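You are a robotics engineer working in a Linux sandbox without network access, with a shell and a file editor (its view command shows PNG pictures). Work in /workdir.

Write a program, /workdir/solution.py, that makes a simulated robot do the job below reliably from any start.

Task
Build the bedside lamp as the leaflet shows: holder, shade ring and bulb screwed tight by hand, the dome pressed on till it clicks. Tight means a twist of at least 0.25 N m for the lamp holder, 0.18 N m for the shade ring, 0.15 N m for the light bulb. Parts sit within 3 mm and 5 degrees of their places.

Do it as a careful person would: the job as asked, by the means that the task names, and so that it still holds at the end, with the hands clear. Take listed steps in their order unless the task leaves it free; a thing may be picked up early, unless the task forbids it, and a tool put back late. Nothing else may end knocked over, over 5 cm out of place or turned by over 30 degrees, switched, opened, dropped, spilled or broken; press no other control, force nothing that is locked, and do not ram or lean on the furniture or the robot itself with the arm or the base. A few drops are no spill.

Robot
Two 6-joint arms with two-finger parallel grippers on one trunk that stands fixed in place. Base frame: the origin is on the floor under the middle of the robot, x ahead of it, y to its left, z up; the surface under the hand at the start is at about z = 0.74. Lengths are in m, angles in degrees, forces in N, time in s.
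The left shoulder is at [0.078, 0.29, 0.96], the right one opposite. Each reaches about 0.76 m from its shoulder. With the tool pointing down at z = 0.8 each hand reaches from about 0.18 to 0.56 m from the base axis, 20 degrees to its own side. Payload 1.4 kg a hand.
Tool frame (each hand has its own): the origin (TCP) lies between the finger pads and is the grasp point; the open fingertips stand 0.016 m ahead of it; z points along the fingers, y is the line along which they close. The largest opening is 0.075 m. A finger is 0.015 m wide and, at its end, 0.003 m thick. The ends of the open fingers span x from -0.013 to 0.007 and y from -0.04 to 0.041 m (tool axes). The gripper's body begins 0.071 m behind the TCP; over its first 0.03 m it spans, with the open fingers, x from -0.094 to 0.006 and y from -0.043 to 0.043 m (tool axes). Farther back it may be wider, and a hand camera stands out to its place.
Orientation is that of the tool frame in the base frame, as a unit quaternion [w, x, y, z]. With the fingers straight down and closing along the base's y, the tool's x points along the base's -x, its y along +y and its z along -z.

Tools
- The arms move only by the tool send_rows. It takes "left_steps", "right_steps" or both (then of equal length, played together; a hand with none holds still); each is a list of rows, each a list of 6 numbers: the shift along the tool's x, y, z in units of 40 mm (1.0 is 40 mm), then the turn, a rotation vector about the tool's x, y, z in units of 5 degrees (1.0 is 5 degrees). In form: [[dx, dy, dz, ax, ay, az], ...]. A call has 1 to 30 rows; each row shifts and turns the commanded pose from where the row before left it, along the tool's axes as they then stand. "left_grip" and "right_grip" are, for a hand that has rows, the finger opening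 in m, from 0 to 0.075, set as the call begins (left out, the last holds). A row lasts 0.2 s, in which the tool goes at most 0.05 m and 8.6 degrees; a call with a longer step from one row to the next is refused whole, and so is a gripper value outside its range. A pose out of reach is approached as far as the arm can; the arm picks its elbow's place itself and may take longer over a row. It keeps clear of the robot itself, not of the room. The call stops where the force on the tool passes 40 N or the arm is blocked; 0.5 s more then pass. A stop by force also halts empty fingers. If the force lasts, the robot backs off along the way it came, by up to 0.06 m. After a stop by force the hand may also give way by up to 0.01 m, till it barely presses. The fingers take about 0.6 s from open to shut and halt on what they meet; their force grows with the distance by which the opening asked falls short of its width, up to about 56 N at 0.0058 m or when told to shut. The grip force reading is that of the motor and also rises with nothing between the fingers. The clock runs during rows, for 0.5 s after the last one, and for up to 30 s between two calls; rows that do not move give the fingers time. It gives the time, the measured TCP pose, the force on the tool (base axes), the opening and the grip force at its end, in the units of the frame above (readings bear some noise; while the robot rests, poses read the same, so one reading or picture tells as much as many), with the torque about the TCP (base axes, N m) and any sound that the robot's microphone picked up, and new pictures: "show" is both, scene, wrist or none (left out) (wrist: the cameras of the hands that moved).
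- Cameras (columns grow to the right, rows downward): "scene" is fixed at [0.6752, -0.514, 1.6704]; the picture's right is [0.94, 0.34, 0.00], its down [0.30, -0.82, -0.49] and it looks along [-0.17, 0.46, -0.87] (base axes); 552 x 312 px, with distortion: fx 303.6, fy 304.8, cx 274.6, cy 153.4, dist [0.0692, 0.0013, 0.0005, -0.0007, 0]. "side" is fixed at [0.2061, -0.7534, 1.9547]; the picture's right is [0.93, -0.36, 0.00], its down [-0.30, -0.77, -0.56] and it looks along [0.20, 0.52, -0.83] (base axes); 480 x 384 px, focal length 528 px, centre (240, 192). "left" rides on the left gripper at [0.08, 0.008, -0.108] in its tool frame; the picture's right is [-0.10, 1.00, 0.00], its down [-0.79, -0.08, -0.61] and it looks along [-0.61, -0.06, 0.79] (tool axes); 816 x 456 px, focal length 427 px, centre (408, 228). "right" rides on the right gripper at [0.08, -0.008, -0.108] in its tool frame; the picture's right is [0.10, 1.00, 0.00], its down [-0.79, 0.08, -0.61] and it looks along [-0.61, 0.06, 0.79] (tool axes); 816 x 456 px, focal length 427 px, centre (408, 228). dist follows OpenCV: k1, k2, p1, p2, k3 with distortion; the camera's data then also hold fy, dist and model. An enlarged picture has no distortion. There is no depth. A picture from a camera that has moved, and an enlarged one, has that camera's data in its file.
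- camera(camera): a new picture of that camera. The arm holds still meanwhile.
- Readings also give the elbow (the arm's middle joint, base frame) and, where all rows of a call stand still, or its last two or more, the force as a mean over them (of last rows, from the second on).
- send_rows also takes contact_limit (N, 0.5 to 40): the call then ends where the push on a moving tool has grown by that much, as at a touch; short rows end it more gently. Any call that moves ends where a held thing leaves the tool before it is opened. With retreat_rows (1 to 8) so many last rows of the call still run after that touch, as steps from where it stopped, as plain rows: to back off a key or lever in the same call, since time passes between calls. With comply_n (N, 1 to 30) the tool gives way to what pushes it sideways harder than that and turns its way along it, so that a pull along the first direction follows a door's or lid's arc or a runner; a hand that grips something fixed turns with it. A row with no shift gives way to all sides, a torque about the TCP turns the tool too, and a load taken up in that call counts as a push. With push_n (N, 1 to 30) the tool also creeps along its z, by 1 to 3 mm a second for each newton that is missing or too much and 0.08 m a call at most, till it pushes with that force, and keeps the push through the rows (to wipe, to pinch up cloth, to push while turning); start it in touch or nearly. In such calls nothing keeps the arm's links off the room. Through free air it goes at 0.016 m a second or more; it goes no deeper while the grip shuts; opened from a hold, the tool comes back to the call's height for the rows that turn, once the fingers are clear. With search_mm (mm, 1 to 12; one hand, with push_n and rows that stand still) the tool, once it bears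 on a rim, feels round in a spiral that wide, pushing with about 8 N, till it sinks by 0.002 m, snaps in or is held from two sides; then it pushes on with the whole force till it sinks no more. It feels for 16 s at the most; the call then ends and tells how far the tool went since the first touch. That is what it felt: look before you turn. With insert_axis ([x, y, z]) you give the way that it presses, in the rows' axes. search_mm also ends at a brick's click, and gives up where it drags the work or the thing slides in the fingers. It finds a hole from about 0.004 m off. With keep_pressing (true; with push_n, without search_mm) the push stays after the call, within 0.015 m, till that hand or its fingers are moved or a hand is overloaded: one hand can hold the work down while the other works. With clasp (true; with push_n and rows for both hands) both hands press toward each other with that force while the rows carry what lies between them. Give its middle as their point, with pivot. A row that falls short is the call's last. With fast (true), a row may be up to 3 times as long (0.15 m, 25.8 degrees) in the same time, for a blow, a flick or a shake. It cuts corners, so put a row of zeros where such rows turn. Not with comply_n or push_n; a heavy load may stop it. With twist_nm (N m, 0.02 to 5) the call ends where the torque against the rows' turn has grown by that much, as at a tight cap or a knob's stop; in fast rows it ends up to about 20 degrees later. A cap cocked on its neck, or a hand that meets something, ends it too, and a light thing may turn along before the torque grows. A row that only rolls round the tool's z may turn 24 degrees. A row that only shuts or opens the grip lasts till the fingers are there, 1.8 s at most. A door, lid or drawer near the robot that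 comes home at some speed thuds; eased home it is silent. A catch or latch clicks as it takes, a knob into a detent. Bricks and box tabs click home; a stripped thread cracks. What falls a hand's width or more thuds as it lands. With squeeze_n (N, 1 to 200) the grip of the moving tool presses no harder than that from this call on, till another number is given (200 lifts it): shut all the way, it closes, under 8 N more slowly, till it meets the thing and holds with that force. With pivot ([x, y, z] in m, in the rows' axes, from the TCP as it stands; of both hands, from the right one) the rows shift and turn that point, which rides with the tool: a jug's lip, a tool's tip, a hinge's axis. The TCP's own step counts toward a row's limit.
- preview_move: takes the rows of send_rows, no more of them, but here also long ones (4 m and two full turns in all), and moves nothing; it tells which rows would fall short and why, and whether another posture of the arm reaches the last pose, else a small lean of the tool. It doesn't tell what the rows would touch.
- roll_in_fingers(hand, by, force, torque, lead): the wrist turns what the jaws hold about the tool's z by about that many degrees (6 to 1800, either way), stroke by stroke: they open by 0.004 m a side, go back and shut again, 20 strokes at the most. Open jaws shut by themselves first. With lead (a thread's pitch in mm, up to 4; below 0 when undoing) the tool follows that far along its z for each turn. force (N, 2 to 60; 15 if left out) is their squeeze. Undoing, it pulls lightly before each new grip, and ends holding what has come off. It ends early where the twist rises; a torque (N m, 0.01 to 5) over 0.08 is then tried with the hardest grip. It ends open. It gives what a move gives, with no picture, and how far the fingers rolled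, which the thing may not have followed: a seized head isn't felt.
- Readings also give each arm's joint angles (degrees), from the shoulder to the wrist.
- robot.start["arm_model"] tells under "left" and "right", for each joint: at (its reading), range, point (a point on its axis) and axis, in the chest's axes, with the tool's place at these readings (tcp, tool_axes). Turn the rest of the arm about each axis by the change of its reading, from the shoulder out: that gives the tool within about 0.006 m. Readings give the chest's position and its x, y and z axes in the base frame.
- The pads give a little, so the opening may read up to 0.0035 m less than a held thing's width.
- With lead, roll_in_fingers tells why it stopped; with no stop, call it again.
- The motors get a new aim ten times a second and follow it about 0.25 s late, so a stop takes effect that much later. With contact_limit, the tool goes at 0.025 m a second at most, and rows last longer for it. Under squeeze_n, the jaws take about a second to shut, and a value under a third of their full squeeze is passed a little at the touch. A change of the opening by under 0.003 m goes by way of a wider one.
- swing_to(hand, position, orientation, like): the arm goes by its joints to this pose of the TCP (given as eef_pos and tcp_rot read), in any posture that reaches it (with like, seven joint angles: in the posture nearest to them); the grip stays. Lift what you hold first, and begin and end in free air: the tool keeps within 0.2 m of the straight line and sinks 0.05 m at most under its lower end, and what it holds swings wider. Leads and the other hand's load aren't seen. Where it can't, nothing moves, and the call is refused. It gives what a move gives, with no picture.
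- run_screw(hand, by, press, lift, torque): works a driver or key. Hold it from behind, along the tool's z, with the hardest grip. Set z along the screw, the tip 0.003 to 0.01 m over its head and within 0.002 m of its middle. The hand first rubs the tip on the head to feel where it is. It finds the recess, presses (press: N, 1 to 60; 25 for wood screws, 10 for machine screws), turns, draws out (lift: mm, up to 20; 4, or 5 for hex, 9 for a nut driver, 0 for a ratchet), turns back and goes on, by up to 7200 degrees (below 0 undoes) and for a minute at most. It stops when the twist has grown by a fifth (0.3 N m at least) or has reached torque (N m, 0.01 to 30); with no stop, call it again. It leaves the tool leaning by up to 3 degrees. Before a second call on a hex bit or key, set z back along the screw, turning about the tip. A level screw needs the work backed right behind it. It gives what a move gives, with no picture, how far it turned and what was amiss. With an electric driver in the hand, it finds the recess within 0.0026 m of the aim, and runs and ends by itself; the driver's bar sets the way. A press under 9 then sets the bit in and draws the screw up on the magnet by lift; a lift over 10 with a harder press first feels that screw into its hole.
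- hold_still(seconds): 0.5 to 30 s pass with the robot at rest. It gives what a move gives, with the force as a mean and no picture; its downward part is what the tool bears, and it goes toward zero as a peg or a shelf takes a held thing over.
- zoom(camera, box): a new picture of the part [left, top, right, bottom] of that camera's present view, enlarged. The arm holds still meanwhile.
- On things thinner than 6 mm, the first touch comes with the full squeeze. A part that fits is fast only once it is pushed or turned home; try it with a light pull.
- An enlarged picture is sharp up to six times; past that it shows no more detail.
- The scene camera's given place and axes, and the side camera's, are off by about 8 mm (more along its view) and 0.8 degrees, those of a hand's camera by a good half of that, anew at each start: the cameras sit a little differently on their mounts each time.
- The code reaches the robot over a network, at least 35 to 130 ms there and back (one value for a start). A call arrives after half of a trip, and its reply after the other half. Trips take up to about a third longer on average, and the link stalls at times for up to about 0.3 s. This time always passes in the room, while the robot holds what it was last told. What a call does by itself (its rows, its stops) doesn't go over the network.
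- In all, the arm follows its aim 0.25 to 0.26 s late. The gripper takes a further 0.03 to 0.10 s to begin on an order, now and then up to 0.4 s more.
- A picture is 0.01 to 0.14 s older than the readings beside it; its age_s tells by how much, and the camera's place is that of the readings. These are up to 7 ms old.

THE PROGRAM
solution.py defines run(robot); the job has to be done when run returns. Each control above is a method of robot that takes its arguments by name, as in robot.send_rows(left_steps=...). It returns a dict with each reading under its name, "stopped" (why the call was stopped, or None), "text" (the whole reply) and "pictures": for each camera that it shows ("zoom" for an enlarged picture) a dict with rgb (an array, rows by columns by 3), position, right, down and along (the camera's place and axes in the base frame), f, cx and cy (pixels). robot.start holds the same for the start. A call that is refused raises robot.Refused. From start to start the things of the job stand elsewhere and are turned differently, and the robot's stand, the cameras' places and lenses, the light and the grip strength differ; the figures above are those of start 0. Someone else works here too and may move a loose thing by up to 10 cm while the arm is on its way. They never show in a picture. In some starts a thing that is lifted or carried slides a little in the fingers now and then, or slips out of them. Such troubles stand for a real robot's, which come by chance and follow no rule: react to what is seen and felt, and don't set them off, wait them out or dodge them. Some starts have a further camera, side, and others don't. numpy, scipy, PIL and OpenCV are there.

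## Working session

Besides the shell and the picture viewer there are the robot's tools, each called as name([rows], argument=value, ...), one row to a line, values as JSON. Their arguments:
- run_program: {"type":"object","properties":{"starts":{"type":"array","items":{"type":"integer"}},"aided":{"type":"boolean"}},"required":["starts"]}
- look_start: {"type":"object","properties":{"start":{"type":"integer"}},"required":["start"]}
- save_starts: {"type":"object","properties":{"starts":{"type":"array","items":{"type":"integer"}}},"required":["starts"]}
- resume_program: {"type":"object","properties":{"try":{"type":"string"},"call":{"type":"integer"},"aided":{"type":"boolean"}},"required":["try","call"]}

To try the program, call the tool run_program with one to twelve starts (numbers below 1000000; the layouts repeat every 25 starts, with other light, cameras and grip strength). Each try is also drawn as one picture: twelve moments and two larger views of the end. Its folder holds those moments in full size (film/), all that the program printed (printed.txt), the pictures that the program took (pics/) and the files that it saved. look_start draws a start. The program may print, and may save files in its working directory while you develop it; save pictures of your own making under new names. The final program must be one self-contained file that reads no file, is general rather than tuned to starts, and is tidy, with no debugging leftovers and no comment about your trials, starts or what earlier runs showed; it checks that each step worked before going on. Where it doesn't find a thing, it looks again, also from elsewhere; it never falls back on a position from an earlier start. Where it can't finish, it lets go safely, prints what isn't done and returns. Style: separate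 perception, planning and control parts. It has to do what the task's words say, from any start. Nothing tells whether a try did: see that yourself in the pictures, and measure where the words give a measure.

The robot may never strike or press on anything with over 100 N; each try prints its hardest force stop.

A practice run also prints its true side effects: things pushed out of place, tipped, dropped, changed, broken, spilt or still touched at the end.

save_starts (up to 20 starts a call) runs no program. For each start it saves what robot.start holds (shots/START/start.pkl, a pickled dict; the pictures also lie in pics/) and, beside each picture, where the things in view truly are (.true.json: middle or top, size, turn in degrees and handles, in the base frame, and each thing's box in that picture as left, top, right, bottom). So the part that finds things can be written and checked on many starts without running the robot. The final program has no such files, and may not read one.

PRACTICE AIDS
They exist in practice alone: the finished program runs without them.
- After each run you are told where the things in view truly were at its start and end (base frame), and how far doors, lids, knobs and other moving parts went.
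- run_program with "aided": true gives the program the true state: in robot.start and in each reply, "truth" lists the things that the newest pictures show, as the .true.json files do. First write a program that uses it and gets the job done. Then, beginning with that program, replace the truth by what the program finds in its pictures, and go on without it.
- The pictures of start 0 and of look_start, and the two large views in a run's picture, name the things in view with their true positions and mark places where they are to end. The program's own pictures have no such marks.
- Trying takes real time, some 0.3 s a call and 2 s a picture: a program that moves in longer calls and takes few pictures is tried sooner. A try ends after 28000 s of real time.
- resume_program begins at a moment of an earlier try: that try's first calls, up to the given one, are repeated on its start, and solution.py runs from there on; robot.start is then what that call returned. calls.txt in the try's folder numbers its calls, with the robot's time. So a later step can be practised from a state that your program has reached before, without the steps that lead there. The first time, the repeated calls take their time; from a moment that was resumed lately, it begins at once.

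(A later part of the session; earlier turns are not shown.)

```bash
cd /workdir; cat src/a_head.py
```

```text
"""Builds the bedside lamp with two arms.

The file has four parts: geometry, perception, planning and control, followed by the job itself.
Lengths are in metres and angles in radians unless a name or a comment says otherwise.
"""
import cv2
import numpy as np
from scipy.spatial import ConvexHull
from scipy.spatial.transform import Rotation

MM = 0.001
DEG = np.pi / 180
TABLE = 0.74
UP = np.array([0.0, 0.0, 1.0])
SIDES = ("left", "right")


class Trouble(Exception):
    """A step did not work out."""


# ======================================================================================
# Geometry
# ======================================================================================

def turn(vector):
    """Rotation matrix (or matrices) of a rotation vector."""
    vector = np.asarray(vector, float)
    return Rotation.from_rotvec(vector.reshape(-1, 3)).as_matrix().reshape(vector.shape[:-1] + (3, 3))


def turn_vector(matrix):
    """Rotation vector(s) of a rotation matrix."""
    return Rotation.from_matrix(matrix.reshape(-1, 3, 3)).as_rotvec().reshape(matrix.shape[:-2] + (3,))


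def unit(vector):
    return vector / np.maximum(np.linalg.norm(vector, axis=-1, keepdims=True), 1e-12)


def length(vector):
    return np.linalg.norm(vector, axis=-1)


def apply(matrix, vector):
    return (matrix @ np.asarray(vector)[..., None])[..., 0]


def inverse(matrix):
    return np.swapaxes(matrix, -1, -2)


def turn_onto(source, target):
    """The shortest rotation that takes one direction onto another."""
    axis = np.cross(source, target)
    return turn(unit(axis) * np.arctan2(length(axis), source @ target))


def angle_between(first, second):
    return np.arccos(np.clip(unit(first) @ unit(second), -1, 1))


def wrap(angle):
    return (angle + np.pi) % (2 * np.pi) - np.pi


def heading(angle):
    return np.array([np.cos(angle), np.sin(angle), 0.0])


def bearing(vector):
    return np.arctan2(vector[..., 1], vector[..., 0])


def grid(xs, ys, zs):
    return np.stack(np.meshgrid(xs, ys, zs), -1).reshape(-1, 3)


def tool_axes(yaw, pitch=0.0):
    """Tool pointing down, then pitched away from its camera's side, then yawed."""
    return turn(np.multiply.outer(yaw, UP)) @ turn(np.multiply.outer(pitch, [0, -1, 0])) @ np.diag([-1.0, 1, -1])


class Chain:
    """Kinematics of one arm. Every method takes one posture or an array of them."""

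    JOINTS = [0, 1, 3, 4, 5, 6]

    def __init__(self, model, chest_position, chest_axes):
        chest = np.array(chest_axes, float)
        self.points = np.array(model["point"])[self.JOINTS] @ chest + chest_position
        self.axes = unit(np.array(model["axis"])[self.JOINTS] @ chest)
        self.rest = np.array(model["at"])[self.JOINTS] * DEG
        self.limits = np.array(model["range"])[self.JOINTS].T * DEG
        self.tcp = np.array(model["tcp"]) @ chest + chest_position
        self.tool = turn(turn_vector((np.array(model["tool_axes"]) @ chest).T))
        self.cross = np.cross(np.eye(3), self.axes[:, None])

    def frames(self, joints):
        """The tool's position and axes, and each joint's point and axis."""
        angle = (joints - self.rest)[..., None, None]
        own = np.eye(3) + np.sin(angle) * self.cross + (1 - np.cos(angle)) * (self.cross @ self.cross)
        shape = joints.shape[:-1]
        rotation, point = np.broadcast_to(np.eye(3), shape + (3, 3)), np.broadcast_to(self.points[0], shape + (3,))
        points, axes = [], []
        for k, link in enumerate(np.diff(np.vstack([self.points, self.tcp]), axis=0)):
            points.append(point)
            axes.append(rotation @ self.axes[k])
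            rotation = rotation @ own[..., k, :, :]
            point = point + rotation @ link
        return point, rotation @ self.tool, np.stack(points, -2), np.stack(axes, -2)

    def pose(self, joints):
        return self.frames(joints)[:2]

    def mismatch(self, joints, position, rotation):
        """The step from the tool's pose to the given one, and the arm's Jacobian."""
        tcp, tool, points, axes = self.frames(joints)
        step = np.concatenate([position - tcp, turn_vector(rotation @ inverse(tool))], -1)
        return step, inverse(np.concatenate([np.cross(axes, tcp[..., None, :] - points), axes], -1))

    def solve(self, position, rotation, seed=None):
        """Joint angles for a pose, elbow up, and whether they reach it."""
        if seed is None:
            seed = np.broadcast_to(np.array([0, 30, 80, 45, 90, 0]) * DEG, np.shape(position)[:-1] + (6,)).copy()
            way, handed = bearing(position - self.points[0]), np.sign(self.axes[0, 2])
            seed[..., 0] = handed * way
            seed[..., 5] = handed * wrap(way - bearing(np.cross(rotation[..., 1], UP)))
        joints = np.broadcast_to(seed, np.shape(position)[:-1] + (6,))
        for _ in range(30):
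            step, jacobian = self.mismatch(joints, position, rotation)
            if np.abs(step).max() < 2e-5:
                break
            change = np.linalg.solve(inverse(jacobian) @ jacobian + 1e-5 * np.eye(6), inverse(jacobian) @ step[..., None])[..., 0]
            change *= np.minimum(1, 0.4 / np.maximum(np.abs(change).max(-1, keepdims=True), 1e-12))
            joints = np.clip(joints + change, self.limits[0] - 8 * DEG, self.limits[1] + 8 * DEG)
        return joints, np.abs(step).max(-1) < 2e-4

    def measured(self, reply, side):
        """Joint angles of a reply, sharpened with its finer reading of the tool's position."""
        joints = np.array(reply[side + "_joint angles"])[self.JOINTS] * DEG
        w, x, y, z = reply[side + "_tcp_rot"]
        step, jacobian = self.mismatch(joints, np.array(reply[side + "_eef_pos"]), Rotation.from_quat([x, y, z, w]).as_matrix())
        weighted = jacobian.T / np.repeat([0.1 * MM, 0.05 * DEG], 3) ** 2
        return joints + np.linalg.solve(weighted @ jacobian + np.eye(6) / (0.03 * DEG) ** 2, weighted @ step)


def arc(r, z, wide, high, first, last):
    angles = np.linspace(first, last, 14) * DEG
    return list(zip(r + wide * np.cos(angles), z + high * np.sin(angles)))


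class Shape:
    """A solid of revolution, given by its section as (radius, height) corners in millimetres."""

    GRAIN = 0.25 * MM

    def __init__(self, corners, colour):
        section = np.array(corners, float) * MM
        self.colour = colour
        self.radius, self.height = section.max(0)
        sides = np.roll(section, -1, 0) - section
        normals = unit(sides[:, ::-1] * [1, -1])
        before = np.roll(normals, 1, 0)
        sharp = (normals * before).sum(1) < np.cos(25 * DEG)
        first = np.where(sharp[:, None], normals, unit(normals + before))
        last = np.where(np.roll(sharp, -1)[:, None], normals, np.roll(first, -1, 0))
        skin = []
        for k in np.flatnonzero(section[:, 0] + np.roll(section[:, 0], -1) > 0):
            t = np.linspace(0, 1, int(40 * length(sides[k]) / max(self.radius, self.height)) + 2)[:, None]
            skin.append(np.hstack([section[k] + t * sides[k], first[k] + t * (last[k] - first[k])]))
        self.skin = np.vstack(skin)
        self.creases = section[sharp & (section[:, 0] > MM)]
        filled = np.zeros((int(self.height / self.GRAIN) + 9, int(self.radius / self.GRAIN) + 9), np.uint8)
        cv2.fillPoly(filled, [np.round((section / self.GRAIN + [0, 4]) * 16).astype(np.int32)], 1, shift=4)
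        self.solid = cv2.erode(filled, np.ones((3, 3), np.uint8)) > 0
        self.cloud = self._spread(self.skin[:, :2], 6 * MM)

    @staticmethod
    def _spread(section, spacing):
        """Points over the surface, about a spacing apart."""
        kept = [section[0]]
        for point in section:
            if length(point - kept[-1]) > 0.8 * spacing:
                kept.append(point)
        rings = []
        for r, z in kept:
            angles = np.linspace(0, 2 * np.pi, int(np.clip(2 * np.pi * r / spacing, 6, 28)), endpoint=False) + z * 300
            rings.append(np.stack([r * np.cos(angles), r * np.sin(angles), np.full_like(angles, z)], 1))
        return np.vstack(rings)

    def hides(self, points, eye):
        """Which points the solid hides from the eye (all in the solid's own frame)."""
        rays = unit(eye - points)
        middle = UP * self.height / 2 - points
        nearest = (middle * rays).sum(1)
        half = np.sqrt(np.maximum(self.radius ** 2 + self.height ** 2 / 4 - (middle ** 2).sum(1) + nearest ** 2, 0))
        near = (half > 0) & (nearest + half > 0)
        start = np.maximum(nearest - half, 0.4 * MM)[near, None]
        steps = start + np.maximum((nearest + half)[near, None] - start, 0) * np.linspace(0, 1, 70) ** 1.5
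        along = points[near, None] + steps[..., None] * rays[near, None]
        row = np.clip(along[..., 2] / self.GRAIN + 4.5, 0, self.solid.shape[0] - 1).astype(int)
        column = np.clip(np.hypot(along[..., 0], along[..., 1]) / self.GRAIN + 0.5, 0, self.solid.shape[1] - 1).astype(int)
        hidden = np.zeros(len(points), bool)
        hidden[near] = self.solid[row, column].any(1)
        return hidden

    def edges(self, eye, count=72):
        """Visible points of the contour and the creases, with their normals across the sight line."""
        facing = bearing(eye)
        angles = facing + (np.arange(count) + 0.5) * 2 * np.pi / count
        r, z, nr, nz = self.skin.T
        level, sweep = nr * r + nz * (z - eye[2]), nr * np.hypot(eye[0], eye[1])
        grazing = level[:, None] - sweep[:, None] * np.cos(angles - facing)
        i, j = np.nonzero(grazing[:-1] * grazing[1:] < 0)
        share = (grazing[i, j] / (grazing[i, j] - grazing[i + 1, j]))[:, None]
        flank = np.abs(level) < np.abs(sweep)
        aside = np.arccos(level[flank] / sweep[flank])
        skin = np.vstack([self.skin[i] * (1 - share) + self.skin[i + 1] * share, self.skin[flank], self.skin[flank]])
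        around = np.concatenate([angles[j], facing + aside, facing - aside])
        outward = np.stack([np.cos(around), np.sin(around), 0 * around], 1)
        points, normals = [outward * skin[:, :1] + UP * skin[:, 1:2]], [outward * skin[:, 2:3] + UP * skin[:, 3:]]
        outward = np.stack([np.cos(angles), np.sin(angles), 0 * angles], 1)
        for r, z in self.creases:
            points.append(outward * r + UP * z)
            normals.append(np.cross(np.cross(UP, outward), points[-1] - eye))
        points, normals = np.vstack(points), np.vstack(normals)
        seen = ~self.hides(points, eye)
        return points[seen], normals[seen]

    def distance(self, points):
        """Distance from the cylinder that encloses the solid."""
        return np.maximum(length(points[..., :2]) - self.radius, np.abs(points[..., 2] - self.height / 2) - self.height / 2)

    def face(self, eye):
        """Points of the surface that the eye sees."""
        return self.cloud[~self.hides(self.cloud, eye)]


SHAPES = {
    "foot": Shape([(0, 0), (57.5, 0), (57.5, 15), (56, 16.5), (4.75, 16.5), (4.75, 140.5), (3.3, 142), (0, 142)], "grey"),
    "cover": Shape([(60, 0), (62.3, 0), (62.3, 16), (59.3, 19), (16, 20), (13, 23), (13, 34), (5.3, 34), (5.3, 14.5), (60, 14.5)], "dark"),
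    "collar": Shape([(5.4, 0), (13, 0), (15, 2), (15, 9), (13, 11.1), (5.4, 11.1)], "brass"),
    "sleeve": Shape([(5.4, 0), (11.8, 0), (11.8, 39.7), (11.3, 40), (5.4, 40)], "walnut"),
    "bead": Shape([(5.4, 0)] + arc(8, 12, 11.8, 12, -90, 90) + [(5.4, 24)], "green"),
    "spacer": Shape([(5.4, 0), (21, 0), (22, 1), (22, 9), (21, 10.1), (5.4, 10.1)], "dark"),
    "holder": Shape([(0, 0), (23, 0), (23, 15.1), (18.3, 15.1), (18.5, 41.2), (17, 43.6), (14.8, 43.6), (14.8, 17), (0, 17)], "dark"),
    "shade": Shape([(19.5, 0), (54, 0), (70.1, 39.2), (67.1, 39.2), (52, 1.8), (19.5, 1.8)], "linen"),
    "ring": Shape([(19.1, 0), (24.6, 0), (24.6, 16), (19.1, 16)], "white"),
    "bulb": Shape([(0, 0), (6, 0), (12.8, 6.2), (12.9, 20.5), (13.5, 21.5), (14.2, 27), (15.5, 32.2), (17.8, 38)] + arc(0, 53.7, 22.5, 22.5, -27, 90), "white"),
    "dome": Shape([(0, 0), (65.7, 0), (65.7, 5)] + arc(0, 5, 70.2, 54.4, 0, 80.5) + [(11.5, 59.5), (7.5, 63), (7.3, 74.5), (6.2, 75.4), (0, 75.4)], "white"),
    "stand": Shape([(0, 0), (26.9, 0), (26.9, 23.2), (13.6, 23.2), (13.6, 5), (0, 5)], "beech"),
}


class Thing:
    """A shape at a place: the middle of its underside, and its axis."""

    def __init__(self, name, position, axis=UP, shape=None):
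        self.name, self.shape = name, shape or SHAPES[name]
        self.position, self.axis = np.array(position, float), np.array(axis, float)

    @property
    def axes(self):
        return turn_onto(UP, self.axis)

    @property
    def middle(self):
        return self.at(self.shape.height / 2)

    @property
    def cloud(self):
        return self.shape.cloud @ self.axes.T + self.position

    def at(self, height):
        return self.position + self.axis * height

    def moved(self, position, axis=None):
        return Thing(self.name, position, self.axis if axis is None else axis, self.shape)

    def carried(self, position, rotation):
        """This thing, given in a tool's frame, as it lies in the room."""
        return self.moved(position + rotation @ self.position, rotation @ self.axis)

    def within(self, position, rotation):
        """This thing as it lies in a tool's frame."""
        return self.moved((self.position - position) @ rotation, self.axis @ rotation)

    def hides(self, points, eye):
        axes = self.axes
        return self.shape.hides((points - self.position) @ axes, (eye - self.position) @ axes)


class Block:
    """A convex piece of the gripper, in the tool's frame."""

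    def __init__(self, corners):
        self.corners = np.array(corners, float) * MM
        planes = ConvexHull(self.corners).equations
        self.planes = planes[np.unique(planes.round(5), axis=0, return_index=True)[1]]

    @staticmethod
    def box(xs, ys, zs):
        return Block([(x, y, z) for x in xs for y in ys for z in zs])

    def distance(self, points):
        return (points @ self.planes[:, :3].T + self.planes[:, 3]).max(-1)

    def hides(self, points, eye, grow):
        start = self.planes[:, :3] @ eye + self.planes[:, 3] - grow
        rate = (points - eye) @ self.planes[:, :3].T
        crossing = -start / np.where(np.abs(rate) < 1e-12, 1e-12, rate)
        return np.maximum(np.where(rate < 0, crossing, 0).max(1), 0) < np.minimum(np.where(rate >= 0, crossing, 1).min(1), 1)


# A finger's y is counted outward from its pad.
FINGER = [Block([(6, 0, 16), (-5.5, 0, 16), (6, 2.8, 16), (-5.5, 2.8, 16), (6, 0, -11), (6, 7.5, -11), (-28, 0, -11), (-28, 5, -11)]),
          Block([(6, 0, -11), (6, 7.5, -11), (-28, 0, -11), (-28, 5, -11), (7, 0, -71), (7, 28, -71), (7, 26, -56), (-90, 0, -71), (-90, 10, -71)])]
PALM = Block.box((-94, 7), (-46, 46), (-105, -71))
RACKS = Block.box((-94, 9), (-70, 70), (-105, -58))
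WRIST = Block.box((-84, -4), (-40, 40), (-180, -105))
CAMERA = Block.box((0, 104), (-24, 24), (-132, -92))
FINGER_OUTLINE = np.array([(6.18, 25.88, -55.72), (5.92, 7.53, -11.09), (5.79, 2.69, 16.49), (5.71, 0, 15.49), (4.41, 0, 16.12),
                           (-5.16, 0, 16.02), (-17.02, 0, 3.01), (-25.95, 0, -10.23), (-41.46, 0, -33.17)]) * MM
OPEN = 75 * MM


def from_pad(points, opening):
    """Tool-frame points as the nearer finger has them."""
    return np.stack([points[..., 0], np.abs(points[..., 1]) - opening / 2, points[..., 2]], -1)


class Gripper:
    """A hand at a pose, as something that stands in a camera's way."""

    def __init__(self, pose, opening, grow, blocks=(RACKS, WRIST, CAMERA)):
        self.pose, self.opening, self.grow, self.blocks = pose, opening, grow, blocks

    def hides(self, points, eye):
        tcp, tool = self.pose
        points, eye, pad = (points - tcp) @ tool, (eye - tcp) @ tool, np.array([0, self.opening / 2, 0])
        return np.any([block.hides(points, eye, self.grow) for block in self.blocks] +
                      [block.hides(points * flip - pad, eye * flip - pad, self.grow)
                       for block in FINGER for flip in ([1, 1, 1], [1, -1, 1])], 0)
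```

```bash
cd /workdir; cat src/b_see.py
```

```text
# ======================================================================================
# Perception
# ======================================================================================

class Rig:
    """An arm and its hand camera, with the errors that have been learnt about them.

    A posture is a pair of rows: the joint readings, and how far each joint's play is taken up (-1 to 1).
    The errors are the joints' offsets, play and flex under gravity, and a shift and a turn each of the base and the camera's mount.
    """

    OFFSETS, PLAY, FLEX, BASE, MOUNT = (slice(first, first + 6) for first in range(0, 30, 6))

    def __init__(self, start, side):
        self.side = side
        self.chain = Chain(start["arm_model"][side], start["chest position"], start["chest axes"])
        tcp, tool = self.chain.pose(self.chain.measured(start, side))
        picture = start["pictures"][side]
        self.eye = (picture["position"] - tcp) @ tool
        self.eye_axes = tool.T @ picture_axes(picture)
        units = np.array([DEG] * 18 + [MM] * 3 + [DEG] * 3 + [MM] * 3 + [DEG] * 3)
        self.expected = units * np.ravel([(0, 0.3, 0, 0, 0, 0), (-0.18, -0.09, -0.02, -0.05, -0.08, -0.08), (0, 1.2, 0.2, 3.3, 4.7, 0),
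                                          (0, 0, -2, 0, -0.9, 0), (0, 0, 0, 0, 0, 0)])
        self.spread = units * np.ravel([(0.5, 0.4, 0.4, 4, 4, 4), (0.02,) * 6, (0.01, 0.3, 0.5, 1, 1.3, 0.01),
                                        (15, 8, 5, 0.25, 0.4, 0.01), (4, 4, 4, 0.4, 0.4, 0.4)])
        self.errors = self.expected.copy()

    @property
    def base(self):
        return self.chain.points[0] + self.errors[self.BASE][:3]

    def bend(self, links, errors):
        """How far the hand's weight bends each joint."""
        tcp, _, points, axes = self.chain.frames(links)
        return (np.cross(UP, (points[..., 5:, :] + tcp[..., None, :]) / 2 - points) * axes).sum(-1) * errors[self.FLEX]

    def frames(self, joints, errors=None):
        """Like Chain.frames, for joint readings, in the room."""
        errors = self.errors if errors is None else errors
        links, lean = joints + errors[self.OFFSETS], turn(errors[self.BASE][3:])
        tcp, tool, points, axes = self.chain.frames(links + self.bend(links, errors))
        shift = self.chain.points[0] + errors[self.BASE][:3] - lean @ self.chain.points[0]
        return tcp @ lean.T + shift, lean @ tool, points @ lean.T + shift, axes @ lean.T

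    def tool(self, posture, errors=None):
        errors = self.errors if errors is None else errors
        return self.frames(posture[..., 0, :] + posture[..., 1, :] * errors[self.PLAY], errors)[:2]

    def camera(self, posture, errors=None):
        errors = self.errors if errors is None else errors
        position, rotation = self.tool(posture, errors)
        rotation = rotation @ turn(errors[self.MOUNT][3:])
        return position + rotation @ (self.eye + errors[self.MOUNT][:3]), rotation @ self.eye_axes

    def solve(self, position, rotation, seed=None):
        """Joint readings that put the tool at a pose, and their least distance from a joint limit (below 0: out of reach)."""
        offsets, lean = self.errors[self.OFFSETS], turn(self.errors[self.BASE][3:])
        links, reached = self.chain.solve((position - self.base) @ lean + self.chain.points[0], lean.T @ rotation, None if seed is None else seed + offsets)
        joints = links - self.bend(links, self.errors) - offsets
        room = np.minimum(joints - self.chain.limits[0], self.chain.limits[1] - joints).min(-1)
        return joints, np.where(reached, room, -1.0)


def picture_axes(picture):
    return turn(turn_vector(np.stack([picture["right"], picture["down"], picture["along"]], 1)))


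def sample(image, pixels):
    pixels = pixels.astype(np.float32)
    return cv2.remap(image, pixels[..., 0], pixels[..., 1], cv2.INTER_LINEAR, borderMode=cv2.BORDER_REPLICATE)


class View:
    """A picture with its camera. A hand camera's view also knows the arm's posture and the fingers' opening."""

    def __init__(self, picture, rig=None, posture=None, opening=None):
        self.rgb, self.focal = picture["rgb"], picture["f"]
        self.centre = np.array([picture["cx"], picture["cy"]]) - 0.5
        if "dist" in picture:
            lens = np.array([[self.focal, 0, self.centre[0]], [0, picture["fy"], self.centre[1]], [0, 0, 1]])
            ideal = np.array([[self.focal, 0, self.centre[0]], [0, self.focal, self.centre[1]], [0, 0, 1]])
            self.rgb = cv2.undistort(self.rgb, lens, np.array(picture["dist"]), None, ideal)
        self.image = cv2.GaussianBlur(self.rgb.astype(np.float32), (0, 0), 0.7) + 12
        self.size = np.array(self.rgb.shape[1::-1])
        self.position, self.axes = np.array(picture["position"], float), picture_axes(picture)
        self.rig, self.posture, self.opening, self.blinds = rig, posture, opening, []
        self.refresh()

    def refresh(self):
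        """Takes over the rig's latest calibration."""
        if self.rig:
            self.position, self.axes = self.rig.camera(self.posture)
            self.tool = self.rig.tool(self.posture)
            self.blinds = [Gripper(self.tool, self.opening, 0.8 * MM, [RACKS])]

    def local(self, points):
        return (points - self.position) @ self.axes

    def project(self, points):
        local = self.local(points)
        return local[..., :2] / np.maximum(local[..., 2:], 1e-3) * self.focal + self.centre

    def shows(self, points, others=()):
        """Which points lie in the picture and behind neither the fingers nor the other things."""
        pixels = self.project(points)
        seen = (pixels > 2).all(1) & (pixels < self.size - 3).all(1) & (self.local(points)[:, 2] > 0.02)
        for other in [*self.blinds, *others]:
            if seen.any():
                seen[seen] = ~other.hides(points[seen], self.position)
        return seen

    def across(self, normals):
        return unit((normals @ self.axes)[:, :2])

    def outline(self, thing, others=(), spacing=3.0):
        """Points on the edges that a thing would show, and the edges' normals in the picture."""
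        axes = thing.axes
        points, normals = thing.shape.edges((self.position - thing.position) @ axes)
        points, normals = points @ axes.T + thing.position, normals @ axes.T
        kept = np.unique((self.project(points) // spacing) @ [1, 5000], return_index=True)[1]
        kept = kept[self.shows(points[kept], others)]
        return points[kept], self.across(normals[kept])

    def leverage(self, points, normals):
        """How far each edge moves in the picture, along its normal, for a shift of its point."""
        local = self.local(points)
        slope = -(normals * local[:, :2]).sum(1, keepdims=True) / local[:, 2:]
        return np.hstack([normals, slope]) * self.focal / local[:, 2:] @ self.axes.T

    def contrast(self, points, normals, reach):
        """Slope of the picture, and its brightness, at each whole pixel from -reach to reach along the normals."""
        line = self.project(points)[:, None] + np.arange(-reach - 1, reach + 2)[:, None] * normals[:, None]
        total = sum(sample(self.image, line + aside * normals[:, None, ::-1] * [-1, 1]) for aside in (-1, 0, 1))
        return length(total[:, 2:] - total[:, :-2]) / 2, total[:, 1:-1].mean(2)

    def seek(self, points, normals, reach):
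        """Offset in pixels of the likeliest edge near each point, and how much to trust it (0 to 1)."""
        reach = int(np.ceil(reach)) + 1
        slope, brightness = self.contrast(points, normals, reach)
        strength, offsets = (slope / brightness)[:, 1:-1], np.arange(1 - reach, reach)
        crest = (slope[:, 1:-1] >= slope[:, :-2]) & (slope[:, 1:-1] >= slope[:, 2:])
        merit = crest * np.minimum(strength, 0.08 + 0.1 * strength) * np.exp(-2 * (offsets / reach) ** 2)
        best, fine, _ = peaks(slope, merit)
        return offsets[best] + fine, np.clip(strength[np.arange(len(best)), best] / 0.04, 0, 1) ** 2 * (merit.max(1) > 0)


def peaks(slope, merit):
    """For each row: the inner column of the highest merit, the slope's crest relative to it, and the slope there."""
    best = merit.argmax(1)
    before, peak, after = (slope[np.arange(len(best)), best + k] for k in range(3))
    return best, np.clip(0.5 * (before - after) / np.minimum(before - 2 * peak + after, -1e-6), -0.5, 0.5), peak


def robust_step(jacobian, offsets, trust, scale, prior, pull):
    """Least-squares step that discounts outliers; prior is a precision, pull the step that it wants."""
    step = np.zeros(len(prior))
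    for _ in range(6):
        weight = trust / (1 + ((offsets - jacobian @ step) / scale) ** 2) ** 2
        information = jacobian.T @ (jacobian * weight[:, None])
        step = np.linalg.solve(information + prior, jacobian.T @ (weight * offsets) + prior @ pull)
    return step, information


class Fit:
    """Things that move as one, fitted to the edges in a view.

    spread tells how far they may be from where they are thought to be (x, y, z), and tilt how far they may lean.
    point is where the first thing's axis is found at the pivot's height, and covariance how sure that is.
    support is the share of the outline that was found, out of count points.
    """

    def __init__(self, view, things, spread, others=(), tilt=1e-5, pivot=None):
        self.view, self.things, self.others = view, list(things), list(others)
        self.pivot = things[0].shape.height / 2 if pivot is None else pivot
        self.support, self.count = 0.0, 0
        spread = np.concatenate([np.broadcast_to(spread, 3), [tilt] * 3])
        prior, self.covariance = np.diag(spread ** -2), np.diag(spread[:3] ** 2)
        start, upright = self.point, self.thing.axis
        if not self.trace():
            return
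        self.shift(np.concatenate([self.search(spread[:3]), np.zeros(3)]))
        sway = np.clip(2 * tilt * things[0].shape.radius * view.focal / length(start - view.position), 4, 14)
        for reach, afresh in ((sway, True), (0.7 * sway, False), (0.5 * sway, False), (2, True), (2, False)):
            if afresh and not self.trace():
                return
            lever = view.leverage(self.points, self.normals)
            jacobian = np.hstack([lever, np.cross(self.points - self.point, lever)])
            offsets, trust = view.seek(self.points, self.normals, reach)
            pull = np.concatenate([start - self.point, np.cross(self.thing.axis, upright)])
            step, information = robust_step(jacobian, offsets, trust, max(0.3 * reach, 0.7), prior, pull)
            self.shift(step)
        self.count, self.covariance = len(offsets), np.linalg.inv(information + prior)[:3, :3]
        self.support = np.mean((np.abs(offsets - jacobian @ step) < 1) & (trust > 0.2))

    @property
    def thing(self):
        return self.things[0]

    @property
    def point(self):
        return self.thing.at(self.pivot)

    def trace(self):
        outlines = [self.view.outline(thing, [t for t in self.things if t is not thing] + self.others) for thing in self.things]
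        self.points, self.normals = (np.concatenate(column) for column in zip(*outlines))
        return len(self.points) >= 8

    def shift(self, step):
        pivot, rotation = self.point, turn(step[3:])
        self.points = pivot + step[:3] + (self.points - pivot) @ rotation.T
        self.things = [t.moved(pivot + step[:3] + rotation @ (t.position - pivot), rotation @ t.axis) for t in self.things]

    def search(self, spread):
        """The shift, out to three spreads, that lays most of the outline on edges."""
        lever = self.view.leverage(self.points, self.normals) * spread
        ways = np.linalg.svd(lever, full_matrices=False)[2]
        pixels = np.abs(lever @ ways.T).max(0)
        fineness = max(1.5, pixels.max() / 6)
        steps = grid(*[np.arange(-count, count + 1) * fineness / size for size in pixels + 1e-6 for count in [int(3 * size / fineness)]])
        steps = steps[length(steps) < 3.01]
        reach = int(3 * length(pixels)) + 2
        strength = np.minimum(np.divide(*self.view.contrast(self.points, self.normals, reach)), 0.08)
        strength = cv2.GaussianBlur(strength, (0, 0), 0.6 * fineness, sigmaY=0.01)
        merit = strength[np.arange(len(lever)), np.rint(steps @ ways @ lever.T).astype(int) + reach].mean(1)
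        return steps[(merit * (1 - 0.02 * length(steps) ** 2)).argmax()] @ ways * spread


def fit_in_hand(view, load, others, pivot=None):
    """Fits a part in its own hand's view; it may have slid, or swung about the line between the fingers."""
    best = Fit(view, [load], 0.8 * MM, others, 2 * DEG, pivot)
    tcp, tool = view.tool
    for swing in (0, 8, -8, 16, -16, 26, -26):
        if best.support > 0.66:
            break
        rotation = turn(tool[:, 1] * swing * DEG)
        fit = Fit(view, [load.moved(tcp + rotation @ (load.position - tcp), rotation @ load.axis)], 3.5 * MM, others, 4 * DEG, pivot)
        best = fit if fit.support > best.support + 0.04 else best
    return best


class Estimate:
    """A place that is known ever better as sightings of it come in."""

    def __init__(self, point, spread):
        self.point, self.covariance = point, np.eye(3) * spread ** 2

    def blur(self, spread):
        self.covariance = self.covariance + np.eye(3) * spread ** 2

    def sight(self, origin, first, second):
        """Takes in that the place lies from the origin as the second fit's point lies from the first's."""
        ray = unit(first.point - first.view.position)
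        noise = first.covariance + second.covariance + np.eye(3) * (0.2 * MM) ** 2 + np.outer(ray, ray) * (2 * MM) ** 2
        gain = self.covariance @ np.linalg.inv(self.covariance + noise)
        self.point = self.point + gain @ (origin + second.point - first.point - self.point)
        self.covariance = self.covariance - gain @ self.covariance

    @property
    def doubt(self):
        """The level direction in which the place is least sure, as long as the spread there."""
        variances, ways = np.linalg.eigh(self.covariance[:2, :2])
        return np.append(ways[:, 1], 0) * np.sqrt(variances[1])


def find_fingers(rig, views):
    """Learns how the hand camera sits on its mount from the dark outline of the open fingers. Gives the share found."""
    image = np.median([view.image.mean(2) for view in views], 0).astype(np.float32)
    counts = (14, 12, 3, 2, 6, 6, 6, 6)
    sides = np.repeat(np.diff(FINGER_OUTLINE, axis=0), counts, 0)
    shares = np.concatenate([(np.arange(count) + 0.5) / count for count in counts])[:, None]
    finger = np.repeat(FINGER_OUTLINE[:-1], counts, 0) + shares * sides + [0, OPEN / 2, 0]
    points, sides = np.vstack([finger, finger * [1, -1, 1]]), np.vstack([sides, sides * [-1, 1, -1]])

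    def project(points, mount):
        local = (points @ turn(mount[..., 3:]) - rig.eye - mount[..., None, :3]) @ rig.eye_axes
        return local[..., :2] / local[..., 2:] * views[0].focal + views[0].centre

    def outward(mount):
        return unit(project(points + 0.01 * sides, mount) - project(points, mount))[:, ::-1] * [-1, 1]

    mounts = np.pad(grid(*[np.arange(-16, 17, 1.25) * MM] * 3), ((0, 0), (0, 3)))
    smooth, pixels, normals = cv2.GaussianBlur(np.log(image), (0, 0), 1.5), project(points, mounts), 2.5 * outward(np.zeros(6))
    mount = mounts[np.clip(sample(smooth, pixels + normals) - sample(smooth, pixels - normals), -0.1, 0.25).sum(1).argmax()]
    prior = np.diag(np.repeat([8 * MM, 0.6 * DEG], 3) ** -2)
    for reach in (5, 4, 3, 2, 2):
        pixels, normals, offsets = project(points, mount), outward(mount), np.arange(-reach - 2, reach + 3)
        profile = sample(image, pixels[:, None] + offsets[:, None] * normals[:, None])
        slope = (profile[:, 2:] - profile[:, :-2]) / 2
        best, fine, height = peaks(slope, slope[:, 1:-1] * np.exp(-0.5 * (offsets[2:-2] / reach) ** 2))
        found, trust = offsets[2:-2][best] + fine, np.clip(height / profile.mean(1) / 0.04, 0, 1) ** 2 * (pixels[:, 1] < 395)
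        jacobian = ((project(points, mount + np.eye(6) * 1e-6) - pixels) * normals).sum(2).T / 1e-6
        mount = mount + robust_step(jacobian, found, trust, 0.3 * reach, prior, -mount)[0]
    rig.errors[Rig.MOUNT] = rig.expected[Rig.MOUNT] = mount
    rig.spread[Rig.MOUNT] = np.repeat([0.35 * MM, 0.15 * DEG], 3)
    return np.mean((np.abs(found) < 1) & (trust > 0.2))


def align_view(view, things):
    """Moves a badly placed view until the things' outlines lie on its edges."""
    gx, gy = (cv2.Sobel(np.log(view.image), cv2.CV_32F, *order) / 8 for order in ((1, 0), (0, 1)))
    maps = []
    for angle in np.arange(8) * np.pi / 8:
        c, s = np.cos(angle), np.sin(angle)
        directed = np.minimum(length(gx * c + gy * s), 0.1) - np.minimum(length(gy * c - gx * s), 0.1)
        maps.append(cv2.GaussianBlur(np.maximum(directed, 0), (0, 0), 3))
    points, normals = (np.concatenate(column) for column in zip(*(view.outline(thing, spacing=9) for thing in things)))
    if len(points) < 20:
        return
    kinds = np.round(bearing(normals) / np.pi * 8).astype(int) % 8
    sway = np.arange(-8, 8.1, 0.5)
    turns = turn(np.stack(np.meshgrid(sway, sway, np.arange(-7.5, 7.6, 1.5)), -1).reshape(-1, 3) * DEG)
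    maps, local, merit = np.array(maps), view.local(points), []
    for batch in np.array_split(turns, 12):
        turned = local @ batch
        pixels = (turned[..., :2] / turned[..., 2:] * view.focal + view.centre).round().astype(int)
        inside = (pixels >= 0).all(-1) & (pixels < view.size).all(-1)
        pixels = np.clip(pixels, 0, view.size - 1)
        merit.append((maps[kinds, pixels[..., 1], pixels[..., 0]] * inside).sum(1))
    position, axes = view.position, view.axes
    view.axes = axes @ turns[np.concatenate(merit).argmax()]
    prior = np.diag(1 / np.repeat([0.02, 0.1], 3) ** 2)
    for reach in (14, 10, 7, 5, 3):
        points, normals = (np.concatenate(column) for column in zip(*(view.outline(thing) for thing in things)))
        lever = view.leverage(points, normals)
        pull = np.concatenate([position - view.position, turn_vector(axes @ view.axes.T)])
        step = robust_step(-np.hstack([lever, np.cross(points - view.position, lever)]), *view.seek(points, normals, reach),
                           0.25 * reach, prior, pull)[0]
        view.position, view.axes = view.position + step[:3], turn(step[3:]) @ view.axes


class Calibration:
    """Finds both rigs' errors and the places of the things on the table together, from all sightings."""

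    def __init__(self, rigs):
        self.rigs = rigs
        self.sightings = {rig.side: [] for rig in rigs}
        self.guesses = {}

    def add(self, thing, fit):
        """Notes a fit of a thing that stands still."""
        view = fit.view
        self.guesses.setdefault(thing, thing.position.copy())
        seen = view.local(fit.thing.middle)
        ray, distance = unit(seen), length(seen)
        pixel = distance / view.focal
        depth = distance * (0.006 + 0.3 * pixel / thing.shape.radius)
        floor = np.eye(3) * ((0.3 * MM) ** 2 + (0.0015 * distance) ** 2) + np.outer(ray, ray) * depth ** 2
        covariance = view.axes.T @ fit.covariance @ view.axes + floor
        self.sightings[view.rig.side].append((thing, view.posture, seen, np.linalg.cholesky(np.linalg.inv(covariance)).T))

    def solve(self, rounds=3):
        things = list(self.guesses)
        count = len(self.rigs[0].errors)
        size = count * len(self.rigs)
        for _ in range(rounds):
            precision = np.concatenate([rig.spread for rig in self.rigs] + [[30 * MM] * 2 * len(things)]) ** -2
            pull = np.concatenate([rig.expected - rig.errors for rig in self.rigs] + [(self.guesses[t] - t.position)[:2] for t in things])
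            normal, wanted = np.diag(precision), precision * pull
            for number, rig in enumerate(self.rigs):
                if not self.sightings[rig.side]:
                    continue
                owners, postures, seen, whiten = zip(*self.sightings[rig.side])
                postures, seen, whiten = np.array(postures), np.array(seen), np.array(whiten)
                middles = np.array([thing.middle for thing in owners])

                def misses(errors):
                    position, axes = rig.camera(postures, errors)
                    return apply(whiten, apply(inverse(axes), middles - position) - seen)

                miss = misses(rig.errors)
                jacobian = np.zeros((len(owners), 3, len(precision)))
                for k, nudge in enumerate(np.eye(count) * 1e-6):
                    jacobian[..., count * number + k] = (misses(rig.errors + nudge) - miss) / 1e-6
                by_place = whiten @ inverse(rig.camera(postures)[1])
                for row, thing in enumerate(owners):
                    column = size + 2 * things.index(thing)
                    jacobian[row, :, column:column + 2] = by_place[row, :, :2]
                scale = max(2.5, 1.5 * np.median(length(miss)))
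                weight = np.repeat(1 / (1 + (length(miss) / scale) ** 2), 3)
                jacobian = jacobian.reshape(-1, len(precision))
                normal += jacobian.T @ (jacobian * weight[:, None])
                wanted -= jacobian.T @ (weight * miss.ravel())
            step = np.linalg.solve(normal, wanted)
            for number, rig in enumerate(self.rigs):
                rig.errors += step[count * number:count * (number + 1)]
            for thing, shift in zip(things, step[size:].reshape(-1, 2)):
                thing.position[:2] += shift
```

```bash
cd /workdir; cat src/c_plan.py
```

```text
# ======================================================================================
# Planning
# ======================================================================================

class Grasp:
    """The tool's pose in a thing's own frame; any turn of it about the thing's axis does as well."""

    def __init__(self, position, rotation, width, cost=0.0):
        self.position, self.rotation, self.width, self.cost = position, rotation, width, cost

    @staticmethod
    def of(held, width):
        """The grasp that a thing is in, from where it lies in the tool's frame."""
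        return Grasp(-held.position @ held.axes, held.axes.T, width)

    @property
    def opening(self):
        return min(self.width + 22 * MM, OPEN)

    @property
    def retreat(self):
        """The way, in the tool's frame, along which the hand comes and goes."""
        return unit(self.rotation[2] - 0.7 * UP)

    def held(self, thing):
        return thing.moved(np.zeros(3), UP).within(self.position, self.rotation)

    def poses(self, thing, spins):
        spin = thing.axes @ turn(np.multiply.outer(spins, UP))
        return thing.position + spin @ self.position, spin @ self.rotation


# Where the fingers pinch each part: the height on it and its width there, and the spot of the pads (tool x and z), in mm.
PINCHES = {"foot": (60, 9.6, -4, 2), "cover": (29, 26, -1, 9), "collar": (8, 30, 0, 11), "sleeve": (28, 23.6, -2, 6),
           "bead": (12.5, 40, -1, 8), "spacer": (8, 44, 0, 11), "holder": (35, 37, -3, 5), "ring": (10, 50, -1, 9),
           "bulb": (53.7, 45, -3, 3), "dome": (70, 14.7, 0, 10)}
SPINS = np.arange(0, 360, 12) * DEG


def grasps_for(name, pitches):
    """Grasps of a part, leaning by each of the pitches (degrees, the best first)."""
    grasps = []
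    for rank, pitch in enumerate(pitches):
        if name == "shade":
            for sign in (1, -1):
                rotation = turn([-sign * 22 * DEG, 0, 0]) @ tool_axes(0.0, pitch * DEG)
                grasps.append(Grasp(np.array([0, sign * 65.2, 30.5]) * MM - rotation @ [0, 0, 6 * MM], rotation, 2.5 * MM, 0.6 * rank))
        else:
            height, width, x, z = np.array(PINCHES[name]) * MM
            rotation = tool_axes(0.0, pitch * DEG)
            grasps.append(Grasp(UP * height - rotation @ [x, 0, z], rotation, width, 0.6 * rank))
    return grasps


ROBOT_STAND = np.vstack([grid([0.18], np.arange(-0.42, 0.43, 0.015), [0.8, 0.82, 0.84, 0.865]),
                         grid([0.04, 0.08, 0.12, 0.15], np.arange(-0.42, 0.43, 0.02), [0.865]),
                         grid([-0.01], [-0.03, 0.03], np.arange(0.88, 1.4, 0.03))])


def survey_postures(rig, middle):
    """Joint readings from which the hand camera looks over the table in different ways."""
    outward = 1 if rig.side == "left" else -1
    for aside, reach, height, swing, tip in ((0.2, 0.22, 0.97, 0, 0), (0.05, 0.28, 0.95, -25, -10), (0, 0.3, 0.96, 35, -20),
                                             (-0.1, 0.3, 0.97, 0, 15), (0, 0.33, 0.94, 10, -30), (0.1, 0.25, 0.97, -10, -5)):
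        target = middle + [0, outward * aside, 0]
        way = bearing(target - rig.base)
        position = (rig.base + heading(way) * reach) * [1, 1, 0] + UP * height
        pitch = np.arctan2(length((target - position)[:2]) + 0.08, height + 0.1 - TABLE) + (tip - 28) * DEG
        joints, room = rig.solve(position, tool_axes(way + outward * swing * DEG, max(pitch, 0)))
        if room > 0:
            yield joints


def arm_balls(points):
    """Middles of balls, 45 mm in radius, that cover an arm from its base to its wrist."""
    share = np.linspace(0, 1, 6)[:, None]
    links = [points[..., k, None, :] * (1 - share) + points[..., k + 1, None, :] * share for k in (1, 2)]
    return np.concatenate([points[..., :1, :]] + links + [points[..., 4:, :]], -2)


def outskirts(things, bases):
    """A wall that leans outward round the ground taken by the things: what lies beyond has not been seen."""
    ring = np.array([heading(angle) for angle in np.arange(0, 360, 30) * DEG])
    ground = np.vstack([thing.position + ring * thing.shape.radius for thing in things] + [base + ring * 0.3 for base in bases])
    corners = ground[ConvexHull(ground[:, :2]).vertices] * [1, 1, 0]
    wall = []
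    for a, b in zip(corners, np.roll(corners, -1, 0)):
        outward = unit(np.cross(b - a, UP))
        for height in np.arange(0.02, 0.29, 0.025) if outward[0] > 0.2 else ():
            wall.append(np.linspace(a, b, int(length(b - a) / 0.025) + 2) + outward * (0.03 + 0.7 * height) + UP * (TABLE + height))
    return np.vstack(wall)


class Space:
    """The room that one arm has among the things, the robot's stand and the other arm."""

    def __init__(self, rig, things, fixed, other_frames):
        self.rig = rig
        tcp, tool, points, _ = other_frames
        other_hand = grid(np.linspace(-0.095, 0.1, 7), [-0.065, 0, 0.065], [-0.17, -0.13, -0.1, -0.07])
        other_hand = np.vstack([other_hand[(other_hand[:, 0] < 0.01) | (other_hand[:, 1] == 0)], grid([-0.02, 0.008], [-0.045, 0, 0.045], [-0.03, 0.016])])
        self.points = np.vstack([thing.cloud for thing in things] + [ROBOT_STAND, fixed, other_hand @ tool.T + tcp])
        self.high_points = self.points[self.points[:, 2] > TABLE + 0.045][::2]
        self.other_balls = arm_balls(points)

    def clearance(self, joints, opening, held=None, table=True):
        """The least gap round the arm, its hand and what it holds, for each row of joint readings; 40 mm at the most."""
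        gaps = []
        fingers = np.vstack([(block.corners + [0, opening / 2, 0]) * [1, sign, 1] for block in FINGER for sign in (1, -1)])
        corners = np.vstack([fingers, PALM.corners, CAMERA.corners] + ([] if held is None else [held.cloud]))
        for tcp, tool, points, _ in zip(*self.rig.frames(np.atleast_2d(joints))):
            balls = arm_balls(points)
            own = np.vstack([self.points, balls[:3] + unit(tcp - balls[:3]) * 0.045]) - tcp
            own = own[length(own) < 0.22] @ tool
            gap = [0.04, length(balls[:, None] - self.other_balls).min() - 0.125, length(balls[-4:, None] - self.high_points).min() - 0.045]
            near = [block.distance(own) for block in (PALM, WRIST, CAMERA)] + [block.distance(from_pad(own, opening)) for block in FINGER]
            near += [block.distance((self.other_balls - tcp) @ tool) - 0.08 for block in (PALM, WRIST, CAMERA)]
            if held is not None:
                near.append(held.shape.distance((own - held.position) @ held.axes))
            near.append(tcp[2] + (corners if table else CAMERA.corners) @ tool[2] - TABLE)
            gaps.append(min(min(gap), np.concatenate(near).min()))
        return np.array(gaps)

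    def leg_is_free(self, a, b, opening, held, ends):
        """Whether a straight joint-space leg keeps its distance; next to the route's ends less is asked."""
        tcp, tool = self.rig.frames(np.linspace(a, b, 5))[:2]
        sweep = length(np.diff(tcp, axis=0)).sum() + 0.1 * length(turn_vector(tool[0].T @ tool[-1]))
        joints = np.linspace(a, b, int(sweep / 0.015) + 2)
        tcp = self.rig.frames(joints)[0]
        needed = np.min([np.full(len(tcp), 0.018)] + [gap - 2 * MM + 0.15 * length(tcp - end) for end, gap in ends], 0)
        order = np.argsort(np.arange(len(joints)) % 4, kind="stable")
        return all(self.clearance(joints[k], opening, held)[0] >= needed[k] for k in order)

    def route(self, start, goal, opening, held=None):
        """Joint readings to pass through on a free way from start to goal."""
        ends = [(self.rig.frames(q)[0], min(self.clearance(q, opening, held)[0], 0.018)) for q in (start, goal)]
        nodes = [start, goal]
        for joints in (start, goal, (start + goal) / 2):
            tcp, tool = self.rig.frames(joints)[:2]
            back = unit((self.rig.base - tcp) * [1, 1, 0])
            for up, inward, tip in ((0.05, 0, 0), (0.1, 0, 0), (0.05, 0.08, 0), (0.12, 0.1, 0), (0.1, 0.03, 20), (0.17, 0.05, 25), (0.25, 0.1, 40)):
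                via, room = self.rig.solve(tcp + UP * up + back * inward, turn(np.cross(UP, back) * tip * DEG) @ tool, joints)
                if room > 1 * DEG:
                    nodes.append(via)
        nodes += [np.array([angle, *folded]) for angle in np.linspace(start[0], goal[0], 3)
                  for folded in np.array([[-5, 110, 50, 90, 0], [0, 85, 50, 90, 0]]) * DEG]
        nodes = np.array(nodes)
        cost = length((nodes[:, None] - nodes) * [1, 1, 1, 0.6, 0.4, 0.3]) + 0.1
        checked = set()
        while True:
            way = cheapest_way(cost)
            if way is None:
                raise Trouble("the %s arm has no free way" % self.rig.side)
            for leg in zip(way, way[1:]):
                if leg not in checked and not self.leg_is_free(*nodes[list(leg)], opening, held, ends):
                    cost[leg] = np.inf
                    break
                checked.add(leg)
            else:
                return nodes[way[1:]]

    def choose(self, grasp, stops, opening, carrying, spins=SPINS, needed=3 * MM, taste=None):
        """The best turn of a grasp about the thing's axis, for the thing at each of the stops in turn.

        Gives (merit, spin, joint readings at the stops), or None.
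        """
        solved = [self.rig.solve(*grasp.poses(stop, spins)) for stop in stops]
        joints, room = np.stack([s[0] for s in solved], 1), np.min([s[1] for s in solved], 0)
        merit = np.minimum(room / (12 * DEG), 1) * 3 - length(joints[:, 0, 4:] - [90 * DEG, 0]) - grasp.cost
        merit = merit if taste is None else merit + taste(joints)
        best = None
        for k in sorted(np.flatnonzero(room > 2 * DEG), key=lambda k: -merit[k]):
            if best and merit[k] + 4 < best[0]:
                break
            gap = self.clearance(joints[k], opening, grasp.held(stops[0]) if carrying else None, table=False).min()
            score = merit[k] + 4 * min(gap / 0.015, 1)
            if gap > needed and (best is None or score > best[0]):
                best = score, spins[k], joints[k]
        return best

    def sweep(self, grasp, stops):
        """The longest clockwise turn of a grasp about a thing's axis that is free at all stops, as spins 6 degrees apart."""
        spins = -np.arange(0, 360, 6) * DEG
        free = np.ones(len(spins), bool)
        for stop in stops:
            joints, room = self.rig.solve(*grasp.poses(stop, spins))
            free &= room > 5 * DEG
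            free[free] = self.clearance(joints[free], grasp.opening) > 6 * MM
        first = np.argmin(free)
        run = max(np.split(np.arange(len(free)), np.flatnonzero(~np.roll(free, -first))), key=len)
        return spins[first] - run[1:] * 6 * DEG

    def lookout(self, target, elevation, doubt, blinds, joints_now):
        """Joint readings from which the hand camera sees a point well, looking across the direction of doubt."""
        around, distance, rise = grid(np.arange(-72, 73, 12) * DEG, [0.24, 0.28, 0.33, 0.39], np.array([0, 8, 18]) * DEG).T
        around = around + bearing(self.rig.base - target)
        eyes = target + distance[:, None] * apply(turn(np.multiply.outer(around, UP)) @ turn(np.multiply.outer(elevation + rise, [0, -1, 0])), [1, 0, 0])
        rotations = tool_axes(around + np.pi, 58 * DEG - elevation - rise)
        joints, room = self.rig.solve(eyes - rotations @ self.rig.eye, rotations)
        merit = 3 * np.sin(around - bearing(doubt)) ** 2 - 5 * distance - 2 * rise - 0.3 * length(joints - joints_now)
        for k in sorted(np.flatnonzero(room > 3 * DEG), key=lambda k: -merit[k]):
            if not any(blind.hides(target[None], eyes[k])[0] for blind in blinds) and self.clearance(joints[k], OPEN)[0] > 0.03:
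                return joints[k]
        raise Trouble("the %s camera has no place to watch from" % self.rig.side)


def deepest(held, radius):
    """How far a rod may rise through a held part, from its underside, before it nears the hand's body."""
    heights = np.arange(0, 0.15, MM)
    rod = held.at(heights[:, None])
    return heights[np.cumprod(np.min([block.distance(rod) for block in (PALM, WRIST, CAMERA)], 0) > radius + 6 * MM) > 0][-1]


def cheapest_way(cost):
    """The nodes on the cheapest way from node 0 to node 1, or None."""
    total, before = cost[0].copy(), np.zeros(len(cost), int)
    for _ in range(4):
        through = total[:, None] + cost
        better = through.min(0) < total
        total, before = np.where(better, through.min(0), total), np.where(better, through.argmin(0), before)
    if np.isinf(total[1]):
        return None
    way = [1]
    while way[0]:
        way.insert(0, int(before[way[0]]))
    return way
```

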